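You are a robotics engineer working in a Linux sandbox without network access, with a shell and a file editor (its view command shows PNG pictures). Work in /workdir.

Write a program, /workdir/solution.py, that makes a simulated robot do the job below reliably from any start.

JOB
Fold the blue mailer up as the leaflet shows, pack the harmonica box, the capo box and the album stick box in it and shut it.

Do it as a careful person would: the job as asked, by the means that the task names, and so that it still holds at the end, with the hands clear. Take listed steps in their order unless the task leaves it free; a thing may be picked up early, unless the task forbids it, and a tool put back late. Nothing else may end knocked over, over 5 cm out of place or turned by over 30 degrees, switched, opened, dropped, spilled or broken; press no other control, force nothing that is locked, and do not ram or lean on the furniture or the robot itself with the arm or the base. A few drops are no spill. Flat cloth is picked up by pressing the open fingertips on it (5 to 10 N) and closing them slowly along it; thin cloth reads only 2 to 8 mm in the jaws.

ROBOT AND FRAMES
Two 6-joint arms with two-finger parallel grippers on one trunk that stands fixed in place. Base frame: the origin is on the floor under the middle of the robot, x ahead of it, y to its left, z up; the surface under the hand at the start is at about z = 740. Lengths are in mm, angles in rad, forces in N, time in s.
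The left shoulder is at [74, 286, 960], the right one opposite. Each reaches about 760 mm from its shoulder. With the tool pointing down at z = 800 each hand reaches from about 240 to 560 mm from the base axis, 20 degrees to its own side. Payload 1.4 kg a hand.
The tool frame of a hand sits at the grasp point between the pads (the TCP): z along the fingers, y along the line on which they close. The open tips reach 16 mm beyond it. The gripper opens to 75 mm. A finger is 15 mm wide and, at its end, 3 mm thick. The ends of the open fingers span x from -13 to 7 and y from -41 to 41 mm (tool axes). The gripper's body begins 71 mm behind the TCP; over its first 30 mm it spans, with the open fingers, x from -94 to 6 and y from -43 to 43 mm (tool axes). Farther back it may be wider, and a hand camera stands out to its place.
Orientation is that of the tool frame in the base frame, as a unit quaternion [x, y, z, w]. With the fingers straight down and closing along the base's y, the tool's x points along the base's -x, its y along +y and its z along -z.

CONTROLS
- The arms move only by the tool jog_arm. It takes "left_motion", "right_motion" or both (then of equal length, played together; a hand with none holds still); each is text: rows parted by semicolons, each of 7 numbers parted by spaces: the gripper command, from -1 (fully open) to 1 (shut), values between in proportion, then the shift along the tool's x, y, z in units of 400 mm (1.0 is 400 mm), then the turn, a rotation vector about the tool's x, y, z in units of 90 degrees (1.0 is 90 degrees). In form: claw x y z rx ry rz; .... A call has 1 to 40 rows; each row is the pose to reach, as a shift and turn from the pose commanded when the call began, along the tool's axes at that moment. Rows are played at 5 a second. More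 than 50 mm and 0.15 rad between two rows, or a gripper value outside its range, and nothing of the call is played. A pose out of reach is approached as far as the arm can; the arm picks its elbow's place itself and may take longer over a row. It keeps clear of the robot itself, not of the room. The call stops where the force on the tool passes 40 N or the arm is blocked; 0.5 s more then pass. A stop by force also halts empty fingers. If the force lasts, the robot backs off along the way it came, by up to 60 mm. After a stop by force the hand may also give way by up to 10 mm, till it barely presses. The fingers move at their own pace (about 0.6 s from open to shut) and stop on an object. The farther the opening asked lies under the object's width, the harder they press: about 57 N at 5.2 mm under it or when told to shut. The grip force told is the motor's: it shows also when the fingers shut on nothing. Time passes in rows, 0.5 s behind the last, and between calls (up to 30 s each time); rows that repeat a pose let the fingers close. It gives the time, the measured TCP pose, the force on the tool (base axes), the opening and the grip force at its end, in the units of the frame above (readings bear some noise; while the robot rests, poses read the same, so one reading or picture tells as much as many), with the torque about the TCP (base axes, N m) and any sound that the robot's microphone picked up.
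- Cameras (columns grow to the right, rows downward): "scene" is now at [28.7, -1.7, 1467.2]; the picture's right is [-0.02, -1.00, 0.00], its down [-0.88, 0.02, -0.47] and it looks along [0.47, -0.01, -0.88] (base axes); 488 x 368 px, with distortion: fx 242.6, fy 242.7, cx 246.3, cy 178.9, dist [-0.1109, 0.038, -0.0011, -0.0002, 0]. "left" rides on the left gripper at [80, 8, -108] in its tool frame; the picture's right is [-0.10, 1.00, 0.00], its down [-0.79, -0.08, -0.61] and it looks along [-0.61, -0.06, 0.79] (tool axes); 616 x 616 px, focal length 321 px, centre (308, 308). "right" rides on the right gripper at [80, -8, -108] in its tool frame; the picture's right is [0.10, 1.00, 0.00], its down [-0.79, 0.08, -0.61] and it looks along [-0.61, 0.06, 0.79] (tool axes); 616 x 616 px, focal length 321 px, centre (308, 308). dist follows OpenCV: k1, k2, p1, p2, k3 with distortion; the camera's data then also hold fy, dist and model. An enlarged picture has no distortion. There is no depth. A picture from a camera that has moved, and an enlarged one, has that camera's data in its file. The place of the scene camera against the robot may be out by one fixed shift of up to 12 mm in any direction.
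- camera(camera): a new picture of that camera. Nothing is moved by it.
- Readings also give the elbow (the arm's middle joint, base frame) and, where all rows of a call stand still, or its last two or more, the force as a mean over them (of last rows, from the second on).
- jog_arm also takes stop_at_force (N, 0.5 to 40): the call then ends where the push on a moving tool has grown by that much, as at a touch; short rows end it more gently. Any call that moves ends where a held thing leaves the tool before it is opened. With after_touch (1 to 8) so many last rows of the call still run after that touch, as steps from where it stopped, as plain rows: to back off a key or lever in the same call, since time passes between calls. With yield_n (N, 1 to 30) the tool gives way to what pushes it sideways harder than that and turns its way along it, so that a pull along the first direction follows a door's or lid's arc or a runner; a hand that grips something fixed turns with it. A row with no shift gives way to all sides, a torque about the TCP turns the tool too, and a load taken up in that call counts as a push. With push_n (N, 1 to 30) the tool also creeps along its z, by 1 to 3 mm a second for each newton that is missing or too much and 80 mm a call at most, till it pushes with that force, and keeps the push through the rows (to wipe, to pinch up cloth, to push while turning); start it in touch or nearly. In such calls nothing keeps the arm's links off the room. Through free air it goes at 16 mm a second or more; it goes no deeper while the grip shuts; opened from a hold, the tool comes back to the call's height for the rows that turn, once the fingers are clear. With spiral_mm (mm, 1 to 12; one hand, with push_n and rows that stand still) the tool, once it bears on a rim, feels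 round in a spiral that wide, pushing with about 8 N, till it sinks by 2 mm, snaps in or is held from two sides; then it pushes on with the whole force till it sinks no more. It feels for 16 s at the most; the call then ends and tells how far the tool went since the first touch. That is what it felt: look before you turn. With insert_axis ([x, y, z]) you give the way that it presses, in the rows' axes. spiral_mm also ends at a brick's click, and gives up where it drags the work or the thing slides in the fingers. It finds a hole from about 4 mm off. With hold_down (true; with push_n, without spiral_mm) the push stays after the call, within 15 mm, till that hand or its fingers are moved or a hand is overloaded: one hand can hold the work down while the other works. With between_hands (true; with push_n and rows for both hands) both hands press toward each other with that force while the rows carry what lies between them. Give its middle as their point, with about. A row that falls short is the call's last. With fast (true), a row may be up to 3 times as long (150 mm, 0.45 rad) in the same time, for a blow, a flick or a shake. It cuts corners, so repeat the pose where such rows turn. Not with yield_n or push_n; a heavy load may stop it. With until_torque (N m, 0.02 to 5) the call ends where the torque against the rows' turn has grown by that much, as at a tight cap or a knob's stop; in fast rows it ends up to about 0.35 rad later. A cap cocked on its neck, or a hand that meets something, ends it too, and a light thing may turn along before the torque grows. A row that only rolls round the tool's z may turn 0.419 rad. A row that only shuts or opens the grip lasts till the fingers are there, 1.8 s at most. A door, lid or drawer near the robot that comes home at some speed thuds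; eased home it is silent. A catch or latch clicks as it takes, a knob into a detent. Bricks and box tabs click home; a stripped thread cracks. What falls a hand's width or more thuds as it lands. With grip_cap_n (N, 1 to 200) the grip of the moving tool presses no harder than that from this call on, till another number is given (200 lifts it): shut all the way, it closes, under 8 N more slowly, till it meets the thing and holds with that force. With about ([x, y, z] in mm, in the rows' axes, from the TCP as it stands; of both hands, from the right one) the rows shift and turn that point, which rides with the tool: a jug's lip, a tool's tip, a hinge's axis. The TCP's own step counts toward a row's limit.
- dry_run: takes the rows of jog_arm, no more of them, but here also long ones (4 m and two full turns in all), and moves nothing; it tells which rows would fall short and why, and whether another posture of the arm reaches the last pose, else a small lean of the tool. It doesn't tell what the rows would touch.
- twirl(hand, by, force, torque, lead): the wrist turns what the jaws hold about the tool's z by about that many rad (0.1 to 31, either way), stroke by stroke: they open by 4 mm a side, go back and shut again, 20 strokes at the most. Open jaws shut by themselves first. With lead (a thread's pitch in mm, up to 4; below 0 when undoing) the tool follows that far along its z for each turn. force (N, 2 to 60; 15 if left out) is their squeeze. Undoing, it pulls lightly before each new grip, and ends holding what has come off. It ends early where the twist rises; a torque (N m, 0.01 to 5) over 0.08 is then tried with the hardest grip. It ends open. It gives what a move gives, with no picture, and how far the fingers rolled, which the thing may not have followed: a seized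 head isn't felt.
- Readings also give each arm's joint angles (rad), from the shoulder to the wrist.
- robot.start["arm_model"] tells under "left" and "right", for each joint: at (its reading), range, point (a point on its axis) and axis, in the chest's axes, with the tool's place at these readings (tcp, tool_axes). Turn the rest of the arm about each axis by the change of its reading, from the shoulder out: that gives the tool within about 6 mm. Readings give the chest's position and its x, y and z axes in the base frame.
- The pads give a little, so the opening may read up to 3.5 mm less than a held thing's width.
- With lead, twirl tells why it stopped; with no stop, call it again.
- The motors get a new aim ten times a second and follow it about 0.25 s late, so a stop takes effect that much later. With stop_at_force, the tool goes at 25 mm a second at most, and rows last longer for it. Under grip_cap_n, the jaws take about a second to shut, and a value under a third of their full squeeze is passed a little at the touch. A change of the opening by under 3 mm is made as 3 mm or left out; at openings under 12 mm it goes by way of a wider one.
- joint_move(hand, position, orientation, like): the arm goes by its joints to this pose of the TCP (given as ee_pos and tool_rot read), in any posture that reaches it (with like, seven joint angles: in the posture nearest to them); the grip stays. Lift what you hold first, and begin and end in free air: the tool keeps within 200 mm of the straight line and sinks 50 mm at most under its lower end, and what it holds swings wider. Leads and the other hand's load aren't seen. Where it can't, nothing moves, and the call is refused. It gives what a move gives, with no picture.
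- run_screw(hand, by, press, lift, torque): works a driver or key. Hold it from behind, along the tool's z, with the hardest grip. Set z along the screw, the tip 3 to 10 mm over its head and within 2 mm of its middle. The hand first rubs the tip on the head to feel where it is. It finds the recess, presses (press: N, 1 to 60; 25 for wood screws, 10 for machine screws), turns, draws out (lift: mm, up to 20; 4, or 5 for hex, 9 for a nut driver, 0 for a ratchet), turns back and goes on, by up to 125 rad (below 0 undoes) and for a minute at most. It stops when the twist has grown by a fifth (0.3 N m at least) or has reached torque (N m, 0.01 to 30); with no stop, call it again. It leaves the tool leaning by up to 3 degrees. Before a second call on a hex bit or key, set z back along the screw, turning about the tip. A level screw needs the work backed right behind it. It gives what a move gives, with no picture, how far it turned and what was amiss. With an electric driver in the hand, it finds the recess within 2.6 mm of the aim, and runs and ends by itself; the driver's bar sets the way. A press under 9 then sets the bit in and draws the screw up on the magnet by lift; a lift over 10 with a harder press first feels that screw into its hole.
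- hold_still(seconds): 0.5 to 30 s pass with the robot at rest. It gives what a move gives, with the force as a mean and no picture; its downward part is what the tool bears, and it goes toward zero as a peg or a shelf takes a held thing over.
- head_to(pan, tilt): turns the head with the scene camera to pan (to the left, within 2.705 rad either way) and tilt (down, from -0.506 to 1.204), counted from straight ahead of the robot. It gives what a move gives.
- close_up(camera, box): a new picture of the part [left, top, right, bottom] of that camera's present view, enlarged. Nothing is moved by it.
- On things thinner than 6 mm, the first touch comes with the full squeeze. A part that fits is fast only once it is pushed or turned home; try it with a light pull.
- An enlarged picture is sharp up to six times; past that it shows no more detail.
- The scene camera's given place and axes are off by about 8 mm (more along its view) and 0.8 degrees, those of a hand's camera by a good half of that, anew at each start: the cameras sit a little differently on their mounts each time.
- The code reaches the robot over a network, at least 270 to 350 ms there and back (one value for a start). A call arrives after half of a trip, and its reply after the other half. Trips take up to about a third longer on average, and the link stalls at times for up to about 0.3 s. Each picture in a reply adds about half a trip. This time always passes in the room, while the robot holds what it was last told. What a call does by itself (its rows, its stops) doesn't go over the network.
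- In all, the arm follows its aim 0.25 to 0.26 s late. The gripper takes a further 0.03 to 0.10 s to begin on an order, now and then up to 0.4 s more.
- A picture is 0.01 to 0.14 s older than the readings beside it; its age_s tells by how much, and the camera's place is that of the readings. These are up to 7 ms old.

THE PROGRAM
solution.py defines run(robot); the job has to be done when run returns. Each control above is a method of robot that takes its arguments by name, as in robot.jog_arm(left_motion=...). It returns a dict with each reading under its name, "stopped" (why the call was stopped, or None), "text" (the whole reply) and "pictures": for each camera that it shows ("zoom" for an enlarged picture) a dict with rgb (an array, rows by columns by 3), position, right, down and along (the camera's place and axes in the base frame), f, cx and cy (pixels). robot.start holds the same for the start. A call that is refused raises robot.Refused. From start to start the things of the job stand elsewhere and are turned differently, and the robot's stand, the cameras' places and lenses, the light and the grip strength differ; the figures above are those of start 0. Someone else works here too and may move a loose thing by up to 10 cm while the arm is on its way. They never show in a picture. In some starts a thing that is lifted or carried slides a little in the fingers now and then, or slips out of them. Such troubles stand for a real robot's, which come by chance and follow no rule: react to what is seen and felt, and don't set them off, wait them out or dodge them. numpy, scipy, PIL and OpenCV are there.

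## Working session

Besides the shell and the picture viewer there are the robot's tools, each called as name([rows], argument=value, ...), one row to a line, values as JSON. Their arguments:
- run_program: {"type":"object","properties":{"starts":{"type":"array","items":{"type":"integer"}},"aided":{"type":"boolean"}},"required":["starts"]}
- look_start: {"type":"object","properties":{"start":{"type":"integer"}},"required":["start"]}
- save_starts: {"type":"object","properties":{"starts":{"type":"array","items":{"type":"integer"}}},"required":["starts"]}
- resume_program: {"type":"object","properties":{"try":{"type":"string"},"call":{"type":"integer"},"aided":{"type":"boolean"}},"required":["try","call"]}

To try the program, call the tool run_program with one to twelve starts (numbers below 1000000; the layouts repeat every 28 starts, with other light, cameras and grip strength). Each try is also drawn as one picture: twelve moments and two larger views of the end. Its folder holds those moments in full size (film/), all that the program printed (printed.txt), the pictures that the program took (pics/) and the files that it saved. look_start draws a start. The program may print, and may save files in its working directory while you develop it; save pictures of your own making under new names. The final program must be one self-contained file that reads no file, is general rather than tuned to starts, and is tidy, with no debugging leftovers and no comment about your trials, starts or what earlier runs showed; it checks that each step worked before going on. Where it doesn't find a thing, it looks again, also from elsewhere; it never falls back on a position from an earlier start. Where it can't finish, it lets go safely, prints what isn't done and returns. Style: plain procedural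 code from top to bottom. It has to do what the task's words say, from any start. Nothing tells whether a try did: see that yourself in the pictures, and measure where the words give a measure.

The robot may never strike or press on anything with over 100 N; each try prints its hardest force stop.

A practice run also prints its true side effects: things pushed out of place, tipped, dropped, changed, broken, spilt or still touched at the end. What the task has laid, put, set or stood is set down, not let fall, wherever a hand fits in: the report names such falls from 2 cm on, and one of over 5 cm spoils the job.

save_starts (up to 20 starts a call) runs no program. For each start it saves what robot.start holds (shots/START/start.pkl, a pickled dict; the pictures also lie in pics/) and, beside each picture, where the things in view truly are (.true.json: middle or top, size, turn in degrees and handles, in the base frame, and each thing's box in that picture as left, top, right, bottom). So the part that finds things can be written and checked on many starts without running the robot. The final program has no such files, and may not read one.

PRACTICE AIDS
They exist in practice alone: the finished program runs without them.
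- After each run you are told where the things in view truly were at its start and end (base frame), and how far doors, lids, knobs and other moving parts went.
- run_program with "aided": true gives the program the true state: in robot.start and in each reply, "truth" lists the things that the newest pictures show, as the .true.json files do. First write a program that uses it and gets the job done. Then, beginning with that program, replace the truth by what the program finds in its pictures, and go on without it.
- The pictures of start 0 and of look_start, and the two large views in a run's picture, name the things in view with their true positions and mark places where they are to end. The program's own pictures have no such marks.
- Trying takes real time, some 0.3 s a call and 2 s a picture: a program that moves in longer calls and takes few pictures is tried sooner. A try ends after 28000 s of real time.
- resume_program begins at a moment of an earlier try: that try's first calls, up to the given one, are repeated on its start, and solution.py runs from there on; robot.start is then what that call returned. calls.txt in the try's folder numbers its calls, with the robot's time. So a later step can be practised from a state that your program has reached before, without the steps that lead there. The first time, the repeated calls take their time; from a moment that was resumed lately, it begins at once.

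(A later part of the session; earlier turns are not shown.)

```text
truly, parts that move: blue mailer right inner wall turns from 90 (shut) to 0 (open) degrees: 0 at the start, 0 to 126.5 on the way, 90.5 at the end; blue mailer front wall turns from 90 (shut) to 0 (open) degrees: 0 at the start, 0 to 140.6 on the way, 89.3 at the end; blue mailer right wall top turns from 90 (shut) to 0 (open) degrees: 0 at the start, -2.6 to 90.5 on the way, 89 at the end; blue mailer back wall turns from 90 (shut) to 0 (open) degrees: -0 at the start, -0 to 147.3 on the way, 91 at the end; blue mailer right outer wall turns from 90 (shut) to 0 (open) degrees: -0 at the start, -0.2 to 90.3 on the way, 89.6 at the end; blue mailer right front ear turns from 90 (shut) to 0 (open) degrees: -0 at the start, -11.4 to 146.7 on the way, 89.5 at the end; blue mailer right back ear turns from 90 (shut) to 0 (open) degrees: 0 at the start, -26.7 to 153.1 on the way, 89.5 at the end; blue mailer left outer wall turns from 90 (shut) to 0 (open) degrees: -0 at the start, -0 to 90.4 on the way, 89.6 at the end
done

start 172: the program ran to its end; ended at 1822 s after 835 calls; force stops 2, the hardest at 42 N; side effects: none; picture: runs/077_start172/film.png
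truly, at the start (base frame, mm): blue mailer middle [305.0, 52.0, 741.0], turned -114.0 degrees; harmonica box middle [281.0, -259.0, 756.0], turned 47.0 degrees; blue mailer inside top [309.0, 50.0, 743.0], turned -114.0 degrees; capo box middle [334.0, -309.0, 756.0], turned 47.0 degrees; album stick box middle [387.0, -358.0, 756.0], turned 47.0 degrees; blue mailer right outer wall middle [248.0, -76.0, 741.0], turned to -0.0 degrees (shut 90.0, open 0.0); blue mailer front wall middle [218.0, 91.0, 741.0], turned to 0.0 degrees (shut 90.0, open 0.0); blue mailer right front ear middle [167.0, -25.0, 741.0], turned to -0.0 degrees (shut 90.0, open 0.0); blue mailer back wall middle [392.0, 13.0, 741.0], turned to -0.0 degrees (shut 90.0, open 0.0); blue mailer right wall top middle [232.0, -112.0, 741.0], turned to 0.0 degrees (shut 90.0, open 0.0); blue mailer right back ear middle [339.0, -102.0, 741.0], turned to 0.0 degrees (shut 90.0, open 0.0); blue mailer right inner wall middle [215.0, -148.0, 741.0], turned to 0.0 degrees (shut 90.0, open 0.0); blue mailer left outer wall middle [362.0, 180.0, 741.0], turned to -0.0 degrees (shut 90.0, open 0.0); order board middle [334.0, -309.0, 744.0], turned 47.0 degrees; blue mailer left front ear middle [271.0, 206.0, 741.0], turned to -0.0 degrees (shut 90.0, open 0.0); blue mailer left back ear middle [443.0, 129.0, 741.0], turned to 0.0 degrees (shut 90.0, open 0.0)
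truly, at the end (base frame, mm): blue mailer middle [442.0, 203.0, 741.0], turned -89.0 degrees; harmonica box middle [477.0, 208.0, 751.0], turned 93.0 degrees; capo box middle [426.0, 238.0, 751.0], turned 91.0 degrees; album stick box middle [432.0, 160.0, 751.0], turned 91.0 degrees; blue mailer left wall top middle [439.0, 303.0, 815.0], turned to 89.5 degrees (shut 90.0, open 0.0); purple mini plug middle [442.0, 607.0, 754.0], turned 90.0 degrees; blue mailer left front ear middle [407.0, 302.0, 777.0], turned to 89.5 degrees (shut 90.0, open 0.0); blue mailer left outer wall middle [439.0, 306.0, 778.0], turned to 89.6 degrees (shut 90.0, open 0.0); order board middle [334.0, -309.0, 744.0], turned 47.0 degrees; red mini plug middle [442.0, 639.0, 754.0], turned 90.0 degrees; blue mailer left inner wall middle [440.0, 299.0, 779.0], turned to 90.0 degrees (shut 90.0, open 0.0); blue mailer left lid wing middle [441.0, 293.0, 785.0], turned to 93.2 degrees (shut 90.0, open 0.0); green mini plug middle [442.0, 671.0, 754.0], turned 90.0 degrees; blue mailer front wall middle [382.0, 202.0, 778.0], turned to 89.3 degrees (shut 90.0, open 0.0); blue mailer tuck flap middle [385.0, 202.0, 777.0], turned to 88.4 degrees (shut 90.0, open 0.0); blue mailer lid middle [442.0, 203.0, 812.0], turned to 91.3 degrees (shut 90.0, open 0.0)
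truly, parts that move: blue mailer right outer wall turns from 90 (shut) to 0 (open) degrees: -0 at the start, -0 to 90.4 on the way, 89.6 at the end; blue mailer front wall turns from 90 (shut) to 0 (open) degrees: 0 at the start, 0 to 134.5 on the way, 89.3 at the end; blue mailer right front ear turns from 90 (shut) to 0 (open) degrees: -0 at the start, -0.6 to 147.8 on the way, 89.5 at the end; blue mailer back wall turns from 90 (shut) to 0 (open) degrees: -0 at the start, -0.1 to 146.7 on the way, 91 at the end; blue mailer right wall top turns from 90 (shut) to 0 (open) degrees: 0 at the start, -2.7 to 90.2 on the way, 89.6 at the end; blue mailer right back ear turns from 90 (shut) to 0 (open) degrees: 0 at the start, -24.8 to 148.2 on the way, 89.5 at the end; blue mailer right inner wall turns from 90 (shut) to 0 (open) degrees: 0 at the start, 0 to 136.1 on the way, 89.9 at the end; blue mailer left outer wall turns from 90 (shut) to 0 (open) degrees: -0 at the start, -0 to 90.4 on the way, 89.6 at the end
done

start 175: the program ran to its end; ended at 1849 s after 847 calls; force stops 1, the hardest at 40 N; side effects: none; picture: runs/077_start175/film.png
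truly, at the start (base frame, mm): blue mailer middle [446.0, 190.0, 741.0], turned -74.0 degrees; harmonica box middle [520.0, -323.0, 756.0], turned -154.0 degrees; blue mailer inside top [449.0, 191.0, 743.0], turned -74.0 degrees; capo box middle [489.0, -258.0, 756.0], turned -154.0 degrees; album stick box middle [458.0, -193.0, 756.0], turned -154.0 degrees; blue mailer right front ear middle [389.0, 43.0, 741.0], turned to -0.0 degrees (shut 90.0, open 0.0); blue mailer front wall middle [354.0, 164.0, 741.0], turned to 0.0 degrees (shut 90.0, open 0.0); blue mailer right outer wall middle [483.0, 55.0, 741.0], turned to -0.0 degrees (shut 90.0, open 0.0); blue mailer right wall top middle [494.0, 17.0, 741.0], turned to 0.0 degrees (shut 90.0, open 0.0); blue mailer left front ear middle [321.0, 287.0, 741.0], turned to -0.0 degrees (shut 90.0, open 0.0); blue mailer right inner wall middle [504.0, -21.0, 741.0], turned to 0.0 degrees (shut 90.0, open 0.0); blue mailer right back ear middle [570.0, 93.0, 741.0], turned to 0.0 degrees (shut 90.0, open 0.0); blue mailer back wall middle [538.0, 216.0, 741.0], turned to -0.0 degrees (shut 90.0, open 0.0); blue mailer left outer wall middle [408.0, 325.0, 741.0], turned to -0.0 degrees (shut 90.0, open 0.0); blue mailer left wall top middle [397.0, 363.0, 741.0], turned to 0.0 degrees (shut 90.0, open 0.0); blue mailer left back ear middle [502.0, 337.0, 741.0], turned to 0.0 degrees (shut 90.0, open 0.0)
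truly, at the end (base frame, mm): blue mailer middle [381.0, 261.0, 741.0], turned -80.0 degrees; harmonica box middle [416.0, 269.0, 751.0], turned -79.0 degrees; capo box middle [357.0, 293.0, 751.0], turned -79.0 degrees; album stick box middle [376.0, 215.0, 751.0], turned -80.0 degrees; blue mailer left wall top middle [363.0, 360.0, 815.0], turned to 89.0 degrees (shut 90.0, open 0.0); blue mailer left front ear middle [331.0, 354.0, 777.0], turned to 89.5 degrees (shut 90.0, open 0.0); blue mailer left outer wall middle [363.0, 363.0, 778.0], turned to 89.6 degrees (shut 90.0, open 0.0); blue mailer left lid wing middle [366.0, 351.0, 785.0], turned to 92.9 degrees (shut 90.0, open 0.0); blue mailer left inner wall middle [364.0, 356.0, 779.0], turned to 90.5 degrees (shut 90.0, open 0.0); blue mailer lid middle [381.0, 261.0, 812.0], turned to 91.3 degrees (shut 90.0, open 0.0); blue mailer front wall middle [323.0, 250.0, 778.0], turned to 89.3 degrees (shut 90.0, open 0.0); blue mailer tuck flap middle [326.0, 251.0, 777.0], turned to 88.4 degrees (shut 90.0, open 0.0); blue mailer back wall middle [439.0, 272.0, 778.0], turned to 91.0 degrees (shut 90.0, open 0.0); order board middle [489.0, -258.0, 744.0], turned -154.0 degrees; blue mailer right wall top middle [399.0, 163.0, 815.0], turned to 89.8 degrees (shut 90.0, open 0.0); blue mailer right lid wing middle [399.0, 173.0, 785.0], turned to 93.6 degrees (shut 90.0, open 0.0)
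truly, parts that move: blue mailer right front ear turns from 90 (shut) to 0 (open) degrees: -0 at the start, -8.1 to 148.6 on the way, 89.5 at the end; blue mailer front wall turns from 90 (shut) to 0 (open) degrees: 0 at the start, 0 to 139 on the way, 89.3 at the end; blue mailer right outer wall turns from 90 (shut) to 0 (open) degrees: -0 at the start, -0 to 90.3 on the way, 89.6 at the end; blue mailer right wall top turns from 90 (shut) to 0 (open) degrees: 0 at the start, -1.7 to 90.7 on the way, 89.8 at the end; blue mailer left front ear turns from 90 (shut) to 0 (open) degrees: -0 at the start, -8.1 to 149 on the way, 89.5 at the end; blue mailer right inner wall turns from 90 (shut) to 0 (open) degrees: 0 at the start, 0 to 134.9 on the way, 89.6 at the end; blue mailer right back ear turns from 90 (shut) to 0 (open) degrees: 0 at the start, -25.1 to 142.5 on the way, 89.5 at the end; blue mailer back wall turns from 90 (shut) to 0 (open) degrees: -0 at the start, -0.1 to 146.8 on the way, 91 at the end
done

start 177: the program ran to its end; ended at 2072 s after 945 calls; force stops 2, the hardest at 40 N; side effects: none; picture: runs/077_start177/film.png
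truly, at the start (base frame, mm): blue mailer middle [357.0, 87.0, 741.0], turned -105.0 degrees; harmonica box middle [329.0, -275.0, 756.0], turned 52.0 degrees; blue mailer inside top [361.0, 86.0, 743.0], turned -105.0 degrees; capo box middle [385.0, -319.0, 756.0], turned 52.0 degrees; album stick box middle [442.0, -364.0, 756.0], turned 52.0 degrees; order board middle [385.0, -319.0, 744.0], turned 52.0 degrees; blue mailer front wall middle [265.0, 112.0, 741.0], turned to 0.0 degrees (shut 90.0, open 0.0); blue mailer right front ear middle [233.0, -10.0, 741.0], turned to -0.0 degrees (shut 90.0, open 0.0); blue mailer right outer wall middle [320.0, -48.0, 741.0], turned to -0.0 degrees (shut 90.0, open 0.0); blue mailer right wall top middle [309.0, -87.0, 741.0], turned to 0.0 degrees (shut 90.0, open 0.0); blue mailer right inner wall middle [299.0, -125.0, 741.0], turned to 0.0 degrees (shut 90.0, open 0.0); blue mailer back wall middle [449.0, 61.0, 741.0], turned to -0.0 degrees (shut 90.0, open 0.0); blue mailer right back ear middle [414.0, -60.0, 741.0], turned to 0.0 degrees (shut 90.0, open 0.0); blue mailer left front ear middle [300.0, 234.0, 741.0], turned to -0.0 degrees (shut 90.0, open 0.0); blue mailer left outer wall middle [394.0, 222.0, 741.0], turned to -0.0 degrees (shut 90.0, open 0.0); blue mailer left back ear middle [481.0, 183.0, 741.0], turned to 0.0 degrees (shut 90.0, open 0.0)
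truly, at the end (base frame, mm): blue mailer middle [421.0, 286.0, 741.0], turned -88.0 degrees; harmonica box middle [457.0, 286.0, 751.0], turned 92.0 degrees; capo box middle [405.0, 320.0, 751.0], turned 92.0 degrees; album stick box middle [409.0, 241.0, 751.0], turned 92.0 degrees; blue mailer left wall top middle [418.0, 386.0, 815.0], turned to 90.0 degrees (shut 90.0, open 0.0); blue mailer left front ear middle [385.0, 385.0, 777.0], turned to 89.5 degrees (shut 90.0, open 0.0); blue mailer left outer wall middle [418.0, 389.0, 778.0], turned to 89.6 degrees (shut 90.0, open 0.0); blue mailer left lid wing middle [420.0, 377.0, 785.0], turned to 91.8 degrees (shut 90.0, open 0.0); blue mailer left inner wall middle [418.0, 382.0, 779.0], turned to 89.4 degrees (shut 90.0, open 0.0); blue mailer lid middle [421.0, 286.0, 812.0], turned to 91.3 degrees (shut 90.0, open 0.0); blue mailer front wall middle [362.0, 284.0, 778.0], turned to 89.3 degrees (shut 90.0, open 0.0); blue mailer tuck flap middle [365.0, 284.0, 777.0], turned to 88.4 degrees (shut 90.0, open 0.0); order board middle [386.0, -319.0, 744.0], turned 52.0 degrees; purple mini plug middle [492.0, 557.0, 754.0], turned 90.0 degrees; red mini plug middle [492.0, 589.0, 754.0], turned 90.0 degrees; green mini plug middle [492.0, 621.0, 754.0], turned 90.0 degrees
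truly, parts that move: blue mailer front wall turns from 90 (shut) to 0 (open) degrees: 0 at the start, 0 to 133.5 on the way, 89.3 at the end; blue mailer right front ear turns from 90 (shut) to 0 (open) degrees: -0 at the start, -0.1 to 152 on the way, 89.5 at the end; blue mailer right outer wall turns from 90 (shut) to 0 (open) degrees: -0 at the start, -0 to 90.4 on the way, 89.6 at the end; blue mailer right wall top turns from 90 (shut) to 0 (open) degrees: 0 at the start, -1.9 to 91.2 on the way, 90.5 at the end; blue mailer right inner wall turns from 90 (shut) to 0 (open) degrees: 0 at the start, 0 to 134.5 on the way, 89 at the end; blue mailer back wall turns from 90 (shut) to 0 (open) degrees: -0 at the start, -0 to 147 on the way, 91 at the end; blue mailer right back ear turns from 90 (shut) to 0 (open) degrees: 0 at the start, -25.7 to 142.9 on the way, 89.5 at the end; blue mailer left front ear turns from 90 (shut) to 0 (open) degrees: -0 at the start, -0.1 to 148.9 on the way, 89.5 at the end
done

start 178: the program ran to its end; ended at 703 s after 301 calls; force stops 0; side effects: none; picture: runs/077_start178/film.png
truly, at the start (base frame, mm): blue mailer middle [314.0, 137.0, 741.0], turned -107.0 degrees; harmonica box middle [407.0, -192.0, 756.0], turned -64.0 degrees; blue mailer inside top [318.0, 136.0, 743.0], turned -107.0 degrees; capo box middle [343.0, -224.0, 756.0], turned -64.0 degrees; album stick box middle [278.0, -256.0, 756.0], turned -64.0 degrees; blue mailer right outer wall middle [273.0, 3.0, 741.0], turned to -0.0 degrees (shut 90.0, open 0.0); order board middle [343.0, -224.0, 744.0], turned -64.0 degrees; blue mailer right wall top middle [261.0, -35.0, 741.0], turned to 0.0 degrees (shut 90.0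, open 0.0); blue mailer right front ear middle [187.0, 44.0, 741.0], turned to -0.0 degrees (shut 90.0, open 0.0); blue mailer right inner wall middle [250.0, -72.0, 741.0], turned to 0.0 degrees (shut 90.0, open 0.0); blue mailer right back ear middle [367.0, -11.0, 741.0], turned to 0.0 degrees (shut 90.0, open 0.0); blue mailer front wall middle [223.0, 165.0, 741.0], turned to 0.0 degrees (shut 90.0, open 0.0); blue mailer back wall middle [406.0, 109.0, 741.0], turned to -0.0 degrees (shut 90.0, open 0.0); blue mailer right lid wing middle [460.0, -33.0, 741.0], turned to 0.0 degrees (shut 90.0, open 0.0); blue mailer lid middle [495.0, 81.0, 741.0], turned to -0.0 degrees (shut 90.0, open 0.0); blue mailer left front ear middle [262.0, 286.0, 741.0], turned to -0.0 degrees (shut 90.0, open 0.0)
truly, at the end (base frame, mm): blue mailer middle [375.0, 241.0, 754.0], turned -68.0 degrees; harmonica box middle [407.0, -192.0, 756.0], turned -64.0 degrees; blue mailer inside top [378.0, 242.0, 755.0], turned -68.0 degrees; capo box middle [343.0, -224.0, 756.0], turned -64.0 degrees; album stick box middle [278.0, -256.0, 756.0], turned -64.0 degrees; blue mailer left inner wall middle [294.0, 443.0, 764.0], turned to 16.9 degrees (shut 90.0, open 0.0); blue mailer left wall top middle [306.0, 407.0, 754.0], turned to -1.0 degrees (shut 90.0, open 0.0); blue mailer left outer wall middle [322.0, 370.0, 754.0], turned to 0.1 degrees (shut 90.0, open 0.0); blue mailer left front ear middle [244.0, 324.0, 783.0], turned to -0.0 degrees (shut 90.0, open 0.0); blue mailer left back ear middle [413.0, 393.0, 742.0], turned to 0.1 degrees (shut 90.0, open 0.0); purple mini plug middle [442.0, 657.0, 754.0], turned 90.0 degrees; blue mailer left lid wing middle [506.0,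 416.0, 760.0], turned to 41.1 degrees (shut 90.0, open 0.0); red mini plug middle [442.0, 689.0, 754.0], turned 90.0 degrees; blue mailer front wall middle [291.0, 206.0, 783.0], turned to 14.9 degrees (shut 90.0, open 0.0); green mini plug middle [442.0, 721.0, 754.0], turned 90.0 degrees; order board middle [343.0, -224.0, 744.0], turned -64.0 degrees
truly, parts that move: blue mailer right outer wall turns from 90 (shut) to 0 (open) degrees: -0 at the start, -0.6 to 1.2 on the way, 0 at the end; blue mailer right wall top turns from 90 (shut) to 0 (open) degrees: 0 at the start, -3.4 to 1.3 on the way, 0.7 at the end; blue mailer right front ear turns from 90 (shut) to 0 (open) degrees: -0 at the start, -0 to -0 on the way, -0 at the end; blue mailer right inner wall turns from 90 (shut) to 0 (open) degrees: 0 at the start, 0 to 48.7 on the way, 16.8 at the end; blue mailer right back ear turns from 90 (shut) to 0 (open) degrees: 0 at the start, 0 to 0 on the way, 0 at the end; blue mailer front wall turns from 90 (shut) to 0 (open) degrees: 0 at the start, 0 to 43.8 on the way, 14.9 at the end; blue mailer back wall turns from 90 (shut) to 0 (open) degrees: -0 at the start, -0.1 to 70.7 on the way, 12.1 at the end; blue mailer right lid wing turns from 90 (shut) to 0 (open) degrees: 0 at the start, 0 to 0.1 on the way, 0.1 at the end
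TROUBLE in walls t=555 the back fold does not stay
TROUBLE in walls t=702 the back fold does not stay

start 181: the program ran to its end; ended at 1833 s after 834 calls; force stops 0; side effects: none; picture: runs/077_start181/film.png
truly, at the start (base frame, mm): blue mailer middle [314.0, 256.0, 741.0], turned -85.0 degrees; harmonica box middle [358.0, -136.0, 756.0], turned -68.0 degrees; blue mailer inside top [318.0, 256.0, 743.0], turned -85.0 degrees; capo box middle [292.0, -163.0, 756.0], turned -68.0 degrees; album stick box middle [225.0, -190.0, 756.0], turned -68.0 degrees; blue mailer back wall middle [409.0, 264.0, 741.0], turned to -0.0 degrees (shut 90.0, open 0.0); blue mailer front wall middle [219.0, 248.0, 741.0], turned to 0.0 degrees (shut 90.0, open 0.0); order board middle [292.0, -163.0, 744.0], turned -68.0 degrees; blue mailer right outer wall middle [325.0, 116.0, 741.0], turned to -0.0 degrees (shut 90.0, open 0.0); blue mailer right back ear middle [418.0, 138.0, 741.0], turned to 0.0 degrees (shut 90.0, open 0.0); blue mailer right front ear middle [230.0, 122.0, 741.0], turned to -0.0 degrees (shut 90.0, open 0.0); blue mailer right wall top middle [329.0, 77.0, 741.0], turned to 0.0 degrees (shut 90.0, open 0.0); blue mailer left outer wall middle [302.0, 395.0, 741.0], turned to -0.0 degrees (shut 90.0, open 0.0); blue mailer right inner wall middle [332.0, 38.0, 741.0], turned to 0.0 degrees (shut 90.0, open 0.0); blue mailer left back ear middle [397.0, 390.0, 741.0], turned to 0.0 degrees (shut 90.0, open 0.0); blue mailer left front ear middle [209.0, 374.0, 741.0], turned to -0.0 degrees (shut 90.0, open 0.0)
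truly, at the end (base frame, mm): blue mailer middle [412.0, 240.0, 741.0], turned -84.0 degrees; blue mailer inside top [416.0, 241.0, 743.0], turned -84.0 degrees; blue mailer left wall top middle [401.0, 340.0, 814.0], turned to 90.4 degrees (shut 90.0, open 0.0); blue mailer left front ear middle [368.0, 336.0, 777.0], turned to 89.5 degrees (shut 90.0, open 0.0); blue mailer left outer wall middle [401.0, 343.0, 778.0], turned to 89.6 degrees (shut 90.0, open 0.0); blue mailer left lid wing middle [404.0, 330.0, 785.0], turned to 93.4 degrees (shut 90.0, open 0.0); blue mailer left inner wall middle [402.0, 336.0, 778.0], turned to 89.0 degrees (shut 90.0, open 0.0); blue mailer left back ear middle [433.0, 343.0, 776.0], turned to 89.5 degrees (shut 90.0, open 0.0); blue mailer lid middle [413.0, 240.0, 812.0], turned to 91.3 degrees (shut 90.0, open 0.0); blue mailer front wall middle [353.0, 234.0, 778.0], turned to 89.3 degrees (shut 90.0, open 0.0); blue mailer tuck flap middle [356.0, 234.0, 777.0], turned to 88.4 degrees (shut 90.0, open 0.0); purple mini plug middle [442.0, 707.0, 754.0], turned 90.0 degrees; red mini plug middle [442.0, 739.0, 754.0], turned 90.0 degrees; blue mailer back wall middle [470.0, 247.0, 778.0], turned to 91.0 degrees (shut 90.0, open 0.0); order board middle [292.0, -163.0, 744.0], turned -68.0 degrees; blue mailer right wall top middle [423.0, 141.0, 815.0], turned to 90.1 degrees (shut 90.0, open 0.0)
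truly, parts that move: blue mailer back wall turns from 90 (shut) to 0 (open) degrees: -0 at the start, -0.1 to 147.7 on the way, 91 at the end; blue mailer front wall turns from 90 (shut) to 0 (open) degrees: 0 at the start, 0 to 137.2 on the way, 89.3 at the end; blue mailer right outer wall turns from 90 (shut) to 0 (open) degrees: -0 at the start, -0.1 to 90.4 on the way, 89.6 at the end; blue mailer right back ear turns from 90 (shut) to 0 (open) degrees: 0 at the start, -27.8 to 141.6 on the way, 89.5 at the end; blue mailer right front ear turns from 90 (shut) to 0 (open) degrees: -0 at the start, -4.8 to 149.2 on the way, 89.5 at the end; blue mailer right wall top turns from 90 (shut) to 0 (open) degrees: 0 at the start, -3.3 to 90.6 on the way, 90.1 at the end; blue mailer left outer wall turns from 90 (shut) to 0 (open) degrees: -0 at the start, -0.6 to 90.4 on the way, 89.6 at the end; blue mailer right inner wall turns from 90 (shut) to 0 (open) degrees: 0 at the start, 0 to 133.6 on the way, 89.3 at the end
done

start 184: the program ran to its end; ended at 1812 s after 820 calls; force stops 0; side effects: none; picture: runs/077_start184/film.png
truly, at the start (base frame, mm): blue mailer middle [350.0, 228.0, 741.0], turned -74.0 degrees; harmonica box middle [359.0, -256.0, 756.0], turned -161.0 degrees; blue mailer inside top [354.0, 229.0, 743.0], turned -74.0 degrees; capo box middle [336.0, -188.0, 756.0], turned -161.0 degrees; album stick box middle [313.0, -120.0, 756.0], turned -161.0 degrees; blue mailer back wall middle [442.0, 254.0, 741.0], turned to -0.0 degrees (shut 90.0, open 0.0); order board middle [336.0, -188.0, 744.0], turned -161.0 degrees; blue mailer front wall middle [258.0, 202.0, 741.0], turned to 0.0 degrees (shut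 90.0, open 0.0); blue mailer right outer wall middle [388.0, 93.0, 741.0], turned to -0.0 degrees (shut 90.0, open 0.0); blue mailer right back ear middle [475.0, 132.0, 741.0], turned to 0.0 degrees (shut 90.0, open 0.0); blue mailer right inner wall middle [409.0, 17.0, 741.0], turned to 0.0 degrees (shut 90.0, open 0.0); blue mailer right front ear middle [294.0, 81.0, 741.0], turned to -0.0 degrees (shut 90.0, open 0.0); blue mailer right wall top middle [399.0, 55.0, 741.0], turned to 0.0 degrees (shut 90.0, open 0.0); blue mailer left outer wall middle [312.0, 363.0, 741.0], turned to -0.0 degrees (shut 90.0, open 0.0); blue mailer left back ear middle [406.0, 375.0, 741.0], turned to 0.0 degrees (shut 90.0, open 0.0); blue mailer lid middle [532.0, 280.0, 741.0], turned to -0.0 degrees (shut 90.0, open 0.0)
truly, at the end (base frame, mm): blue mailer middle [395.0, 265.0, 741.0], turned -84.0 degrees; harmonica box middle [431.0, 273.0, 751.0], turned -82.0 degrees; blue mailer left wall top middle [384.0, 364.0, 815.0], turned to 89.8 degrees (shut 90.0, open 0.0); blue mailer left front ear middle [351.0, 360.0, 777.0], turned to 89.5 degrees (shut 90.0, open 0.0); blue mailer left outer wall middle [384.0, 367.0, 778.0], turned to 89.6 degrees (shut 90.0, open 0.0); blue mailer left lid wing middle [387.0, 355.0, 785.0], turned to 92.1 degrees (shut 90.0, open 0.0); blue mailer left inner wall middle [385.0, 360.0, 779.0], turned to 89.6 degrees (shut 90.0, open 0.0); blue mailer lid middle [396.0, 265.0, 812.0], turned to 91.3 degrees (shut 90.0, open 0.0); blue mailer front wall middle [336.0, 258.0, 778.0], turned to 89.3 degrees (shut 90.0, open 0.0); blue mailer tuck flap middle [339.0, 258.0, 777.0], turned to 88.4 degrees (shut 90.0, open 0.0); blue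 mailer back wall middle [453.0, 271.0, 778.0], turned to 91.0 degrees (shut 90.0, open 0.0); purple mini plug middle [492.0, 707.0, 754.0], turned 90.0 degrees; blue mailer right wall top middle [406.0, 165.0, 815.0], turned to 89.4 degrees (shut 90.0, open 0.0); order board middle [336.0, -188.0, 744.0], turned -161.0 degrees; blue mailer right lid wing middle [407.0, 175.0, 785.0], turned to 93.4 degrees (shut 90.0, open 0.0); red mini plug middle [492.0, 739.0, 754.0], turned 90.0 degrees
truly, parts that move: blue mailer back wall turns from 90 (shut) to 0 (open) degrees: -0 at the start, -1.1 to 146.9 on the way, 91 at the end; blue mailer front wall turns from 90 (shut) to 0 (open) degrees: 0 at the start, 0 to 138.1 on the way, 89.3 at the end; blue mailer right outer wall turns from 90 (shut) to 0 (open) degrees: -0 at the start, -1 to 90.4 on the way, 89.6 at the end; blue mailer right back ear turns from 90 (shut) to 0 (open) degrees: 0 at the start, -25.3 to 141.6 on the way, 89.5 at the end; blue mailer right inner wall turns from 90 (shut) to 0 (open) degrees: 0 at the start, 0 to 134.9 on the way, 90 at the end; blue mailer right front ear turns from 90 (shut) to 0 (open) degrees: -0 at the start, -6.4 to 149.5 on the way, 89.5 at the end; blue mailer right wall top turns from 90 (shut) to 0 (open) degrees: 0 at the start, -3.8 to 90.1 on the way, 89.4 at the end; blue mailer left outer wall turns from 90 (shut) to 0 (open) degrees: -0 at the start, -0.1 to 90.4 on the way, 89.6 at the end
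done

start 187: the program ran to its end; ended at 1906 s after 859 calls; force stops 1, the hardest at 40 N; side effects: none; picture: runs/077_start187/film.png
truly, at the start (base frame, mm): blue mailer middle [298.0, 203.0, 741.0], turned -125.0 degrees; harmonica box middle [332.0, -293.0, 756.0], turned -180.0 degrees; blue mailer inside top [301.0, 200.0, 743.0], turned -125.0 degrees; capo box middle [332.0, -221.0, 756.0], turned -180.0 degrees; album stick box middle [331.0, -149.0, 756.0], turned -180.0 degrees; blue mailer right outer wall middle [218.0, 88.0, 741.0], turned to -0.0 degrees (shut 90.0, open 0.0); blue mailer right back ear middle [303.0, 45.0, 741.0], turned to 0.0 degrees (shut 90.0, open 0.0); blue mailer right wall top middle [195.0, 55.0, 741.0], turned to 0.0 degrees (shut 90.0, open 0.0); blue mailer right inner wall middle [172.0, 23.0, 741.0], turned to 0.0 degrees (shut 90.0, open 0.0); order board middle [332.0, -221.0, 744.0], turned -180.0 degrees; blue mailer back wall middle [377.0, 148.0, 741.0], turned to -0.0 degrees (shut 90.0, open 0.0); blue mailer right front ear middle [149.0, 153.0, 741.0], turned to -0.0 degrees (shut 90.0, open 0.0); blue mailer right lid wing middle [385.0, -4.0, 741.0], turned to 0.0 degrees (shut 90.0, open 0.0); blue mailer front wall middle [220.0, 257.0, 741.0], turned to 0.0 degrees (shut 90.0, open 0.0); blue mailer lid middle [453.0, 94.0, 741.0], turned to -0.0 degrees (shut 90.0, open 0.0); blue mailer left back ear middle [448.0, 252.0, 741.0], turned to 0.0 degrees (shut 90.0, open 0.0)
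truly, at the end (base frame, mm): blue mailer middle [412.0, 261.0, 741.0], turned -84.0 degrees; harmonica box middle [449.0, 265.0, 751.0], turned -83.0 degrees; capo box middle [394.0, 296.0, 751.0], turned -84.0 degrees; album stick box middle [406.0, 219.0, 751.0], turned -83.0 degrees; blue mailer left wall top middle [401.0, 361.0, 815.0], turned to 89.1 degrees (shut 90.0, open 0.0); blue mailer left front ear middle [368.0, 357.0, 777.0], turned to 89.5 degrees (shut 90.0, open 0.0); blue mailer left outer wall middle [400.0, 364.0, 778.0], turned to 89.6 degrees (shut 90.0, open 0.0); blue mailer left lid wing middle [403.0, 352.0, 785.0], turned to 92.4 degrees (shut 90.0, open 0.0); blue mailer left inner wall middle [401.0, 357.0, 779.0], turned to 90.4 degrees (shut 90.0, open 0.0); blue mailer left back ear middle [432.0, 364.0, 776.0], turned to 89.5 degrees (shut 90.0, open 0.0); blue mailer lid middle [412.0, 261.0, 812.0], turned to 91.3 degrees (shut 90.0, open 0.0); purple mini plug middle [442.0, 657.0, 754.0], turned 90.0 degrees; blue mailer front wall middle [353.0, 255.0, 778.0], turned to 89.3 degrees (shut 90.0, open 0.0); blue mailer tuck flap middle [356.0, 255.0, 777.0], turned to 88.4 degrees (shut 90.0, open 0.0); red mini plug middle [442.0, 689.0, 754.0], turned 90.0 degrees; green mini plug middle [442.0, 721.0, 754.0], turned 90.0 degrees
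truly, parts that move: blue mailer right outer wall turns from 90 (shut) to 0 (open) degrees: -0 at the start, -0.1 to 90.4 on the way, 89.6 at the end; blue mailer right back ear turns from 90 (shut) to 0 (open) degrees: 0 at the start, -23.4 to 144.4 on the way, 89.5 at the end; blue mailer right wall top turns from 90 (shut) to 0 (open) degrees: 0 at the start, -1.4 to 91.1 on the way, 90.2 at the end; blue mailer right inner wall turns from 90 (shut) to 0 (open) degrees: 0 at the start, 0 to 135 on the way, 89.3 at the end; blue mailer back wall turns from 90 (shut) to 0 (open) degrees: -0 at the start, -0.2 to 146.2 on the way, 91 at the end; blue mailer right front ear turns from 90 (shut) to 0 (open) degrees: -0 at the start, -6.5 to 149.4 on the way, 89.5 at the end; blue mailer right lid wing turns from 90 (shut) to 0 (open) degrees: 0 at the start, -3.4 to 156 on the way, 92.6 at the end; blue mailer front wall turns from 90 (shut) to 0 (open) degrees: 0 at the start, 0 to 138.2 on the way, 89.3 at the end
done

start 190: the program ran to its end; ended at 3000 s after 1475 calls; force stops 0; side effects: none; picture: runs/077_start190/film.png
truly, at the start (base frame, mm): blue mailer middle [342.0, 94.0, 741.0], turned -79.0 degrees; harmonica box middle [488.0, -262.0, 756.0], turned -92.0 degrees; blue mailer inside top [346.0, 95.0, 743.0], turned -79.0 degrees; capo box middle [416.0, -260.0, 756.0], turned -92.0 degrees; album stick box middle [344.0, -257.0, 756.0], turned -92.0 degrees; blue mailer front wall middle [248.0, 76.0, 741.0], turned to 0.0 degrees (shut 90.0, open 0.0); blue mailer right front ear middle [273.0, -48.0, 741.0], turned to -0.0 degrees (shut 90.0, open 0.0); blue mailer right outer wall middle [368.0, -44.0,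 741.0], turned to -0.0 degrees (shut 90.0, open 0.0); blue mailer left front ear middle [226.0, 201.0, 741.0], turned to -0.0 degrees (shut 90.0, open 0.0); blue mailer back wall middle [436.0, 112.0, 741.0], turned to -0.0 degrees (shut 90.0, open 0.0); blue mailer right wall top middle [375.0, -83.0, 741.0], turned to 0.0 degrees (shut 90.0, open 0.0); blue mailer left outer wall middle [316.0, 232.0, 741.0], turned to -0.0 degrees (shut 90.0, open 0.0); blue mailer right inner wall middle [383.0, -121.0, 741.0], turned to 0.0 degrees (shut 90.0, open 0.0); blue mailer right back ear middle [458.0, -13.0, 741.0], turned to 0.0 degrees (shut 90.0, open 0.0); order board middle [416.0, -260.0, 744.0], turned -92.0 degrees; blue mailer left wall top middle [309.0, 271.0, 741.0], turned to 0.0 degrees (shut 90.0, open 0.0)
truly, at the end (base frame, mm): blue mailer middle [369.0, 89.0, 741.0], turned -117.0 degrees; harmonica box middle [400.0, 62.0, 751.0], turned 63.0 degrees; blue mailer inside top [372.0, 87.0, 743.0], turned -117.0 degrees; capo box middle [368.0, 113.0, 751.0], turned 71.0 degrees; album stick box middle [256.0, -76.0, 748.0], turned 49.0 degrees; blue mailer right lid wing middle [369.0, -45.0, 872.0], turned to -1.3 degrees (shut 90.0, open 0.0); blue mailer right wall top middle [323.0, -1.0, 815.0], turned to 86.6 degrees (shut 90.0, open 0.0); blue mailer right outer wall middle [322.0, -3.0, 778.0], turned to 89.6 degrees (shut 90.0, open 0.0); blue mailer right front ear middle [294.0, 15.0, 777.0], turned to 89.5 degrees (shut 90.0, open 0.0); blue mailer right inner wall middle [325.0, 3.0, 779.0], turned to 92.9 degrees (shut 90.0, open 0.0); blue mailer right back ear middle [352.0, -15.0, 777.0], turned to 89.5 degrees (shut 90.0, open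 0.0); blue mailer tuck flap middle [424.0, 61.0, 962.0], turned to 0.0 degrees (shut 90.0, open 0.0); blue mailer lid middle [423.0, 61.0, 872.0], turned to -0.4 degrees (shut 90.0, open 0.0); blue mailer front wall middle [316.0, 116.0, 778.0], turned to 89.3 degrees (shut 90.0, open 0.0); blue mailer back wall middle [422.0, 62.0, 778.0], turned to 89.6 degrees (shut 90.0, open 0.0); order board middle [416.0, -260.0, 744.0], turned -92.0 degrees
truly, parts that move: blue mailer front wall turns from 90 (shut) to 0 (open) degrees: 0 at the start, 0 to 137.4 on the way, 89.3 at the end; blue mailer right front ear turns from 90 (shut) to 0 (open) degrees: -0 at the start, -5.1 to 147.6 on the way, 89.5 at the end; blue mailer right outer wall turns from 90 (shut) to 0 (open) degrees: -0 at the start, -0 to 90.4 on the way, 89.6 at the end; blue mailer left front ear turns from 90 (shut) to 0 (open) degrees: -0 at the start, -5.1 to 151.2 on the way, 89.5 at the end; blue mailer back wall turns from 90 (shut) to 0 (open) degrees: -0 at the start, -0.1 to 145.7 on the way, 89.6 at the end; blue mailer right wall top turns from 90 (shut) to 0 (open) degrees: 0 at the start, -2.6 to 90.6 on the way, 86.6 at the end; blue mailer left outer wall turns from 90 (shut) to 0 (open) degrees: -0 at the start, -0.2 to 90.4 on the way, 89.6 at the end; blue mailer right inner wall turns from 90 (shut) to 0 (open) degrees: 0 at the start, 0 to 133.2 on the way, 92.9 at the end
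TROUBLE in packed t=2156 the album stick box did not get into the mailer
TROUBLE in packed t=3000 the album stick box did not get into the mailer

start 179: the program ran to its end; ended at 1878 s after 851 calls; force stops 0; side effects: none; picture: runs/077_start179/film.png
truly, at the start (base frame, mm): blue mailer middle [360.0, 163.0, 741.0], turned -58.0 degrees; harmonica box middle [441.0, -131.0, 756.0], turned -17.0 degrees; blue mailer inside top [363.0, 165.0, 743.0], turned -58.0 degrees; capo box middle [420.0, -200.0, 756.0], turned -17.0 degrees; album stick box middle [399.0, -269.0, 756.0], turned -17.0 degrees; blue mailer front wall middle [280.0, 112.0, 741.0], turned to 0.0 degrees (shut 90.0, open 0.0); blue mailer left front ear middle [213.0, 219.0, 741.0], turned to -0.0 degrees (shut 90.0, open 0.0); blue mailer right front ear middle [348.0, 6.0, 741.0], turned to -0.0 degrees (shut 90.0, open 0.0); blue mailer left outer wall middle [285.0, 281.0, 741.0], turned to -0.0 degrees (shut 90.0, open 0.0); blue mailer back wall middle [441.0, 215.0, 741.0], turned to -0.0 degrees (shut 90.0, open 0.0); blue mailer right outer wall middle [435.0, 45.0, 741.0], turned to -0.0 degrees (shut 90.0, open 0.0); blue mailer left wall top middle [263.0, 315.0, 741.0], turned to 0.0 degrees (shut 90.0, open 0.0); blue mailer left back ear middle [371.0, 320.0, 741.0], turned to 0.0 degrees (shut 90.0, open 0.0); blue mailer right wall top middle [456.0, 11.0, 741.0], turned to 0.0 degrees (shut 90.0, open 0.0); blue mailer right back ear middle [507.0, 107.0, 741.0], turned to 0.0 degrees (shut 90.0, open 0.0); order board middle [420.0, -200.0, 744.0], turned -17.0 degrees
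truly, at the end (base frame, mm): blue mailer middle [415.0, 246.0, 741.0], turned -85.0 degrees; harmonica box middle [451.0, 253.0, 751.0], turned 94.0 degrees; capo box middle [399.0, 282.0, 751.0], turned 95.0 degrees; album stick box middle [407.0, 205.0, 751.0], turned 95.0 degrees; blue mailer left wall top middle [406.0, 346.0, 815.0], turned to 90.2 degrees (shut 90.0, open 0.0); blue mailer left front ear middle [374.0, 343.0, 777.0], turned to 89.5 degrees (shut 90.0, open 0.0); blue mailer left outer wall middle [406.0, 349.0, 778.0], turned to 89.6 degrees (shut 90.0, open 0.0); blue mailer left lid wing middle [409.0, 336.0, 785.0], turned to 92.7 degrees (shut 90.0, open 0.0); blue mailer left inner wall middle [407.0, 342.0, 779.0], turned to 89.3 degrees (shut 90.0, open 0.0); blue mailer lid middle [415.0, 246.0, 812.0], turned to 91.3 degrees (shut 90.0, open 0.0); blue mailer front wall middle [356.0, 241.0, 778.0], turned to 89.3 degrees (shut 90.0, open 0.0); blue mailer tuck flap middle [359.0, 241.0, 777.0], turned to 88.4 degrees (shut 90.0, open 0.0); blue mailer back wall middle [473.0, 251.0, 778.0], turned to 91.0 degrees (shut 90.0, open 0.0); purple mini plug middle [492.0, 707.0, 754.0], turned 90.0 degrees; red mini plug middle [492.0, 739.0, 754.0], turned 90.0 degrees; blue mailer right wall top middle [424.0, 146.0, 814.0], turned to 90.4 degrees (shut 90.0, open 0.0)
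truly, parts that move: blue mailer front wall turns from 90 (shut) to 0 (open) degrees: 0 at the start, 0 to 137.1 on the way, 89.3 at the end; blue mailer left front ear turns from 90 (shut) to 0 (open) degrees: -0 at the start, -4.7 to 151 on the way, 89.5 at the end; blue mailer right front ear turns from 90 (shut) to 0 (open) degrees: -0 at the start, -4.7 to 146.8 on the way, 89.5 at the end; blue mailer left outer wall turns from 90 (shut) to 0 (open) degrees: -0 at the start, -0 to 90.4 on the way, 89.6 at the end; blue mailer back wall turns from 90 (shut) to 0 (open) degrees: -0 at the start, -0 to 146.5 on the way, 91 at the end; blue mailer right outer wall turns from 90 (shut) to 0 (open) degrees: -0 at the start, -0 to 90.4 on the way, 89.6 at the end; blue mailer left wall top turns from 90 (shut) to 0 (open) degrees: 0 at the start, -1.6 to 91.2 on the way, 90.2 at the end; blue mailer left back ear turns from 90 (shut) to 0 (open) degrees: 0 at the start, -24.3 to 143.9 on the way, 89.5 at the end
done
```

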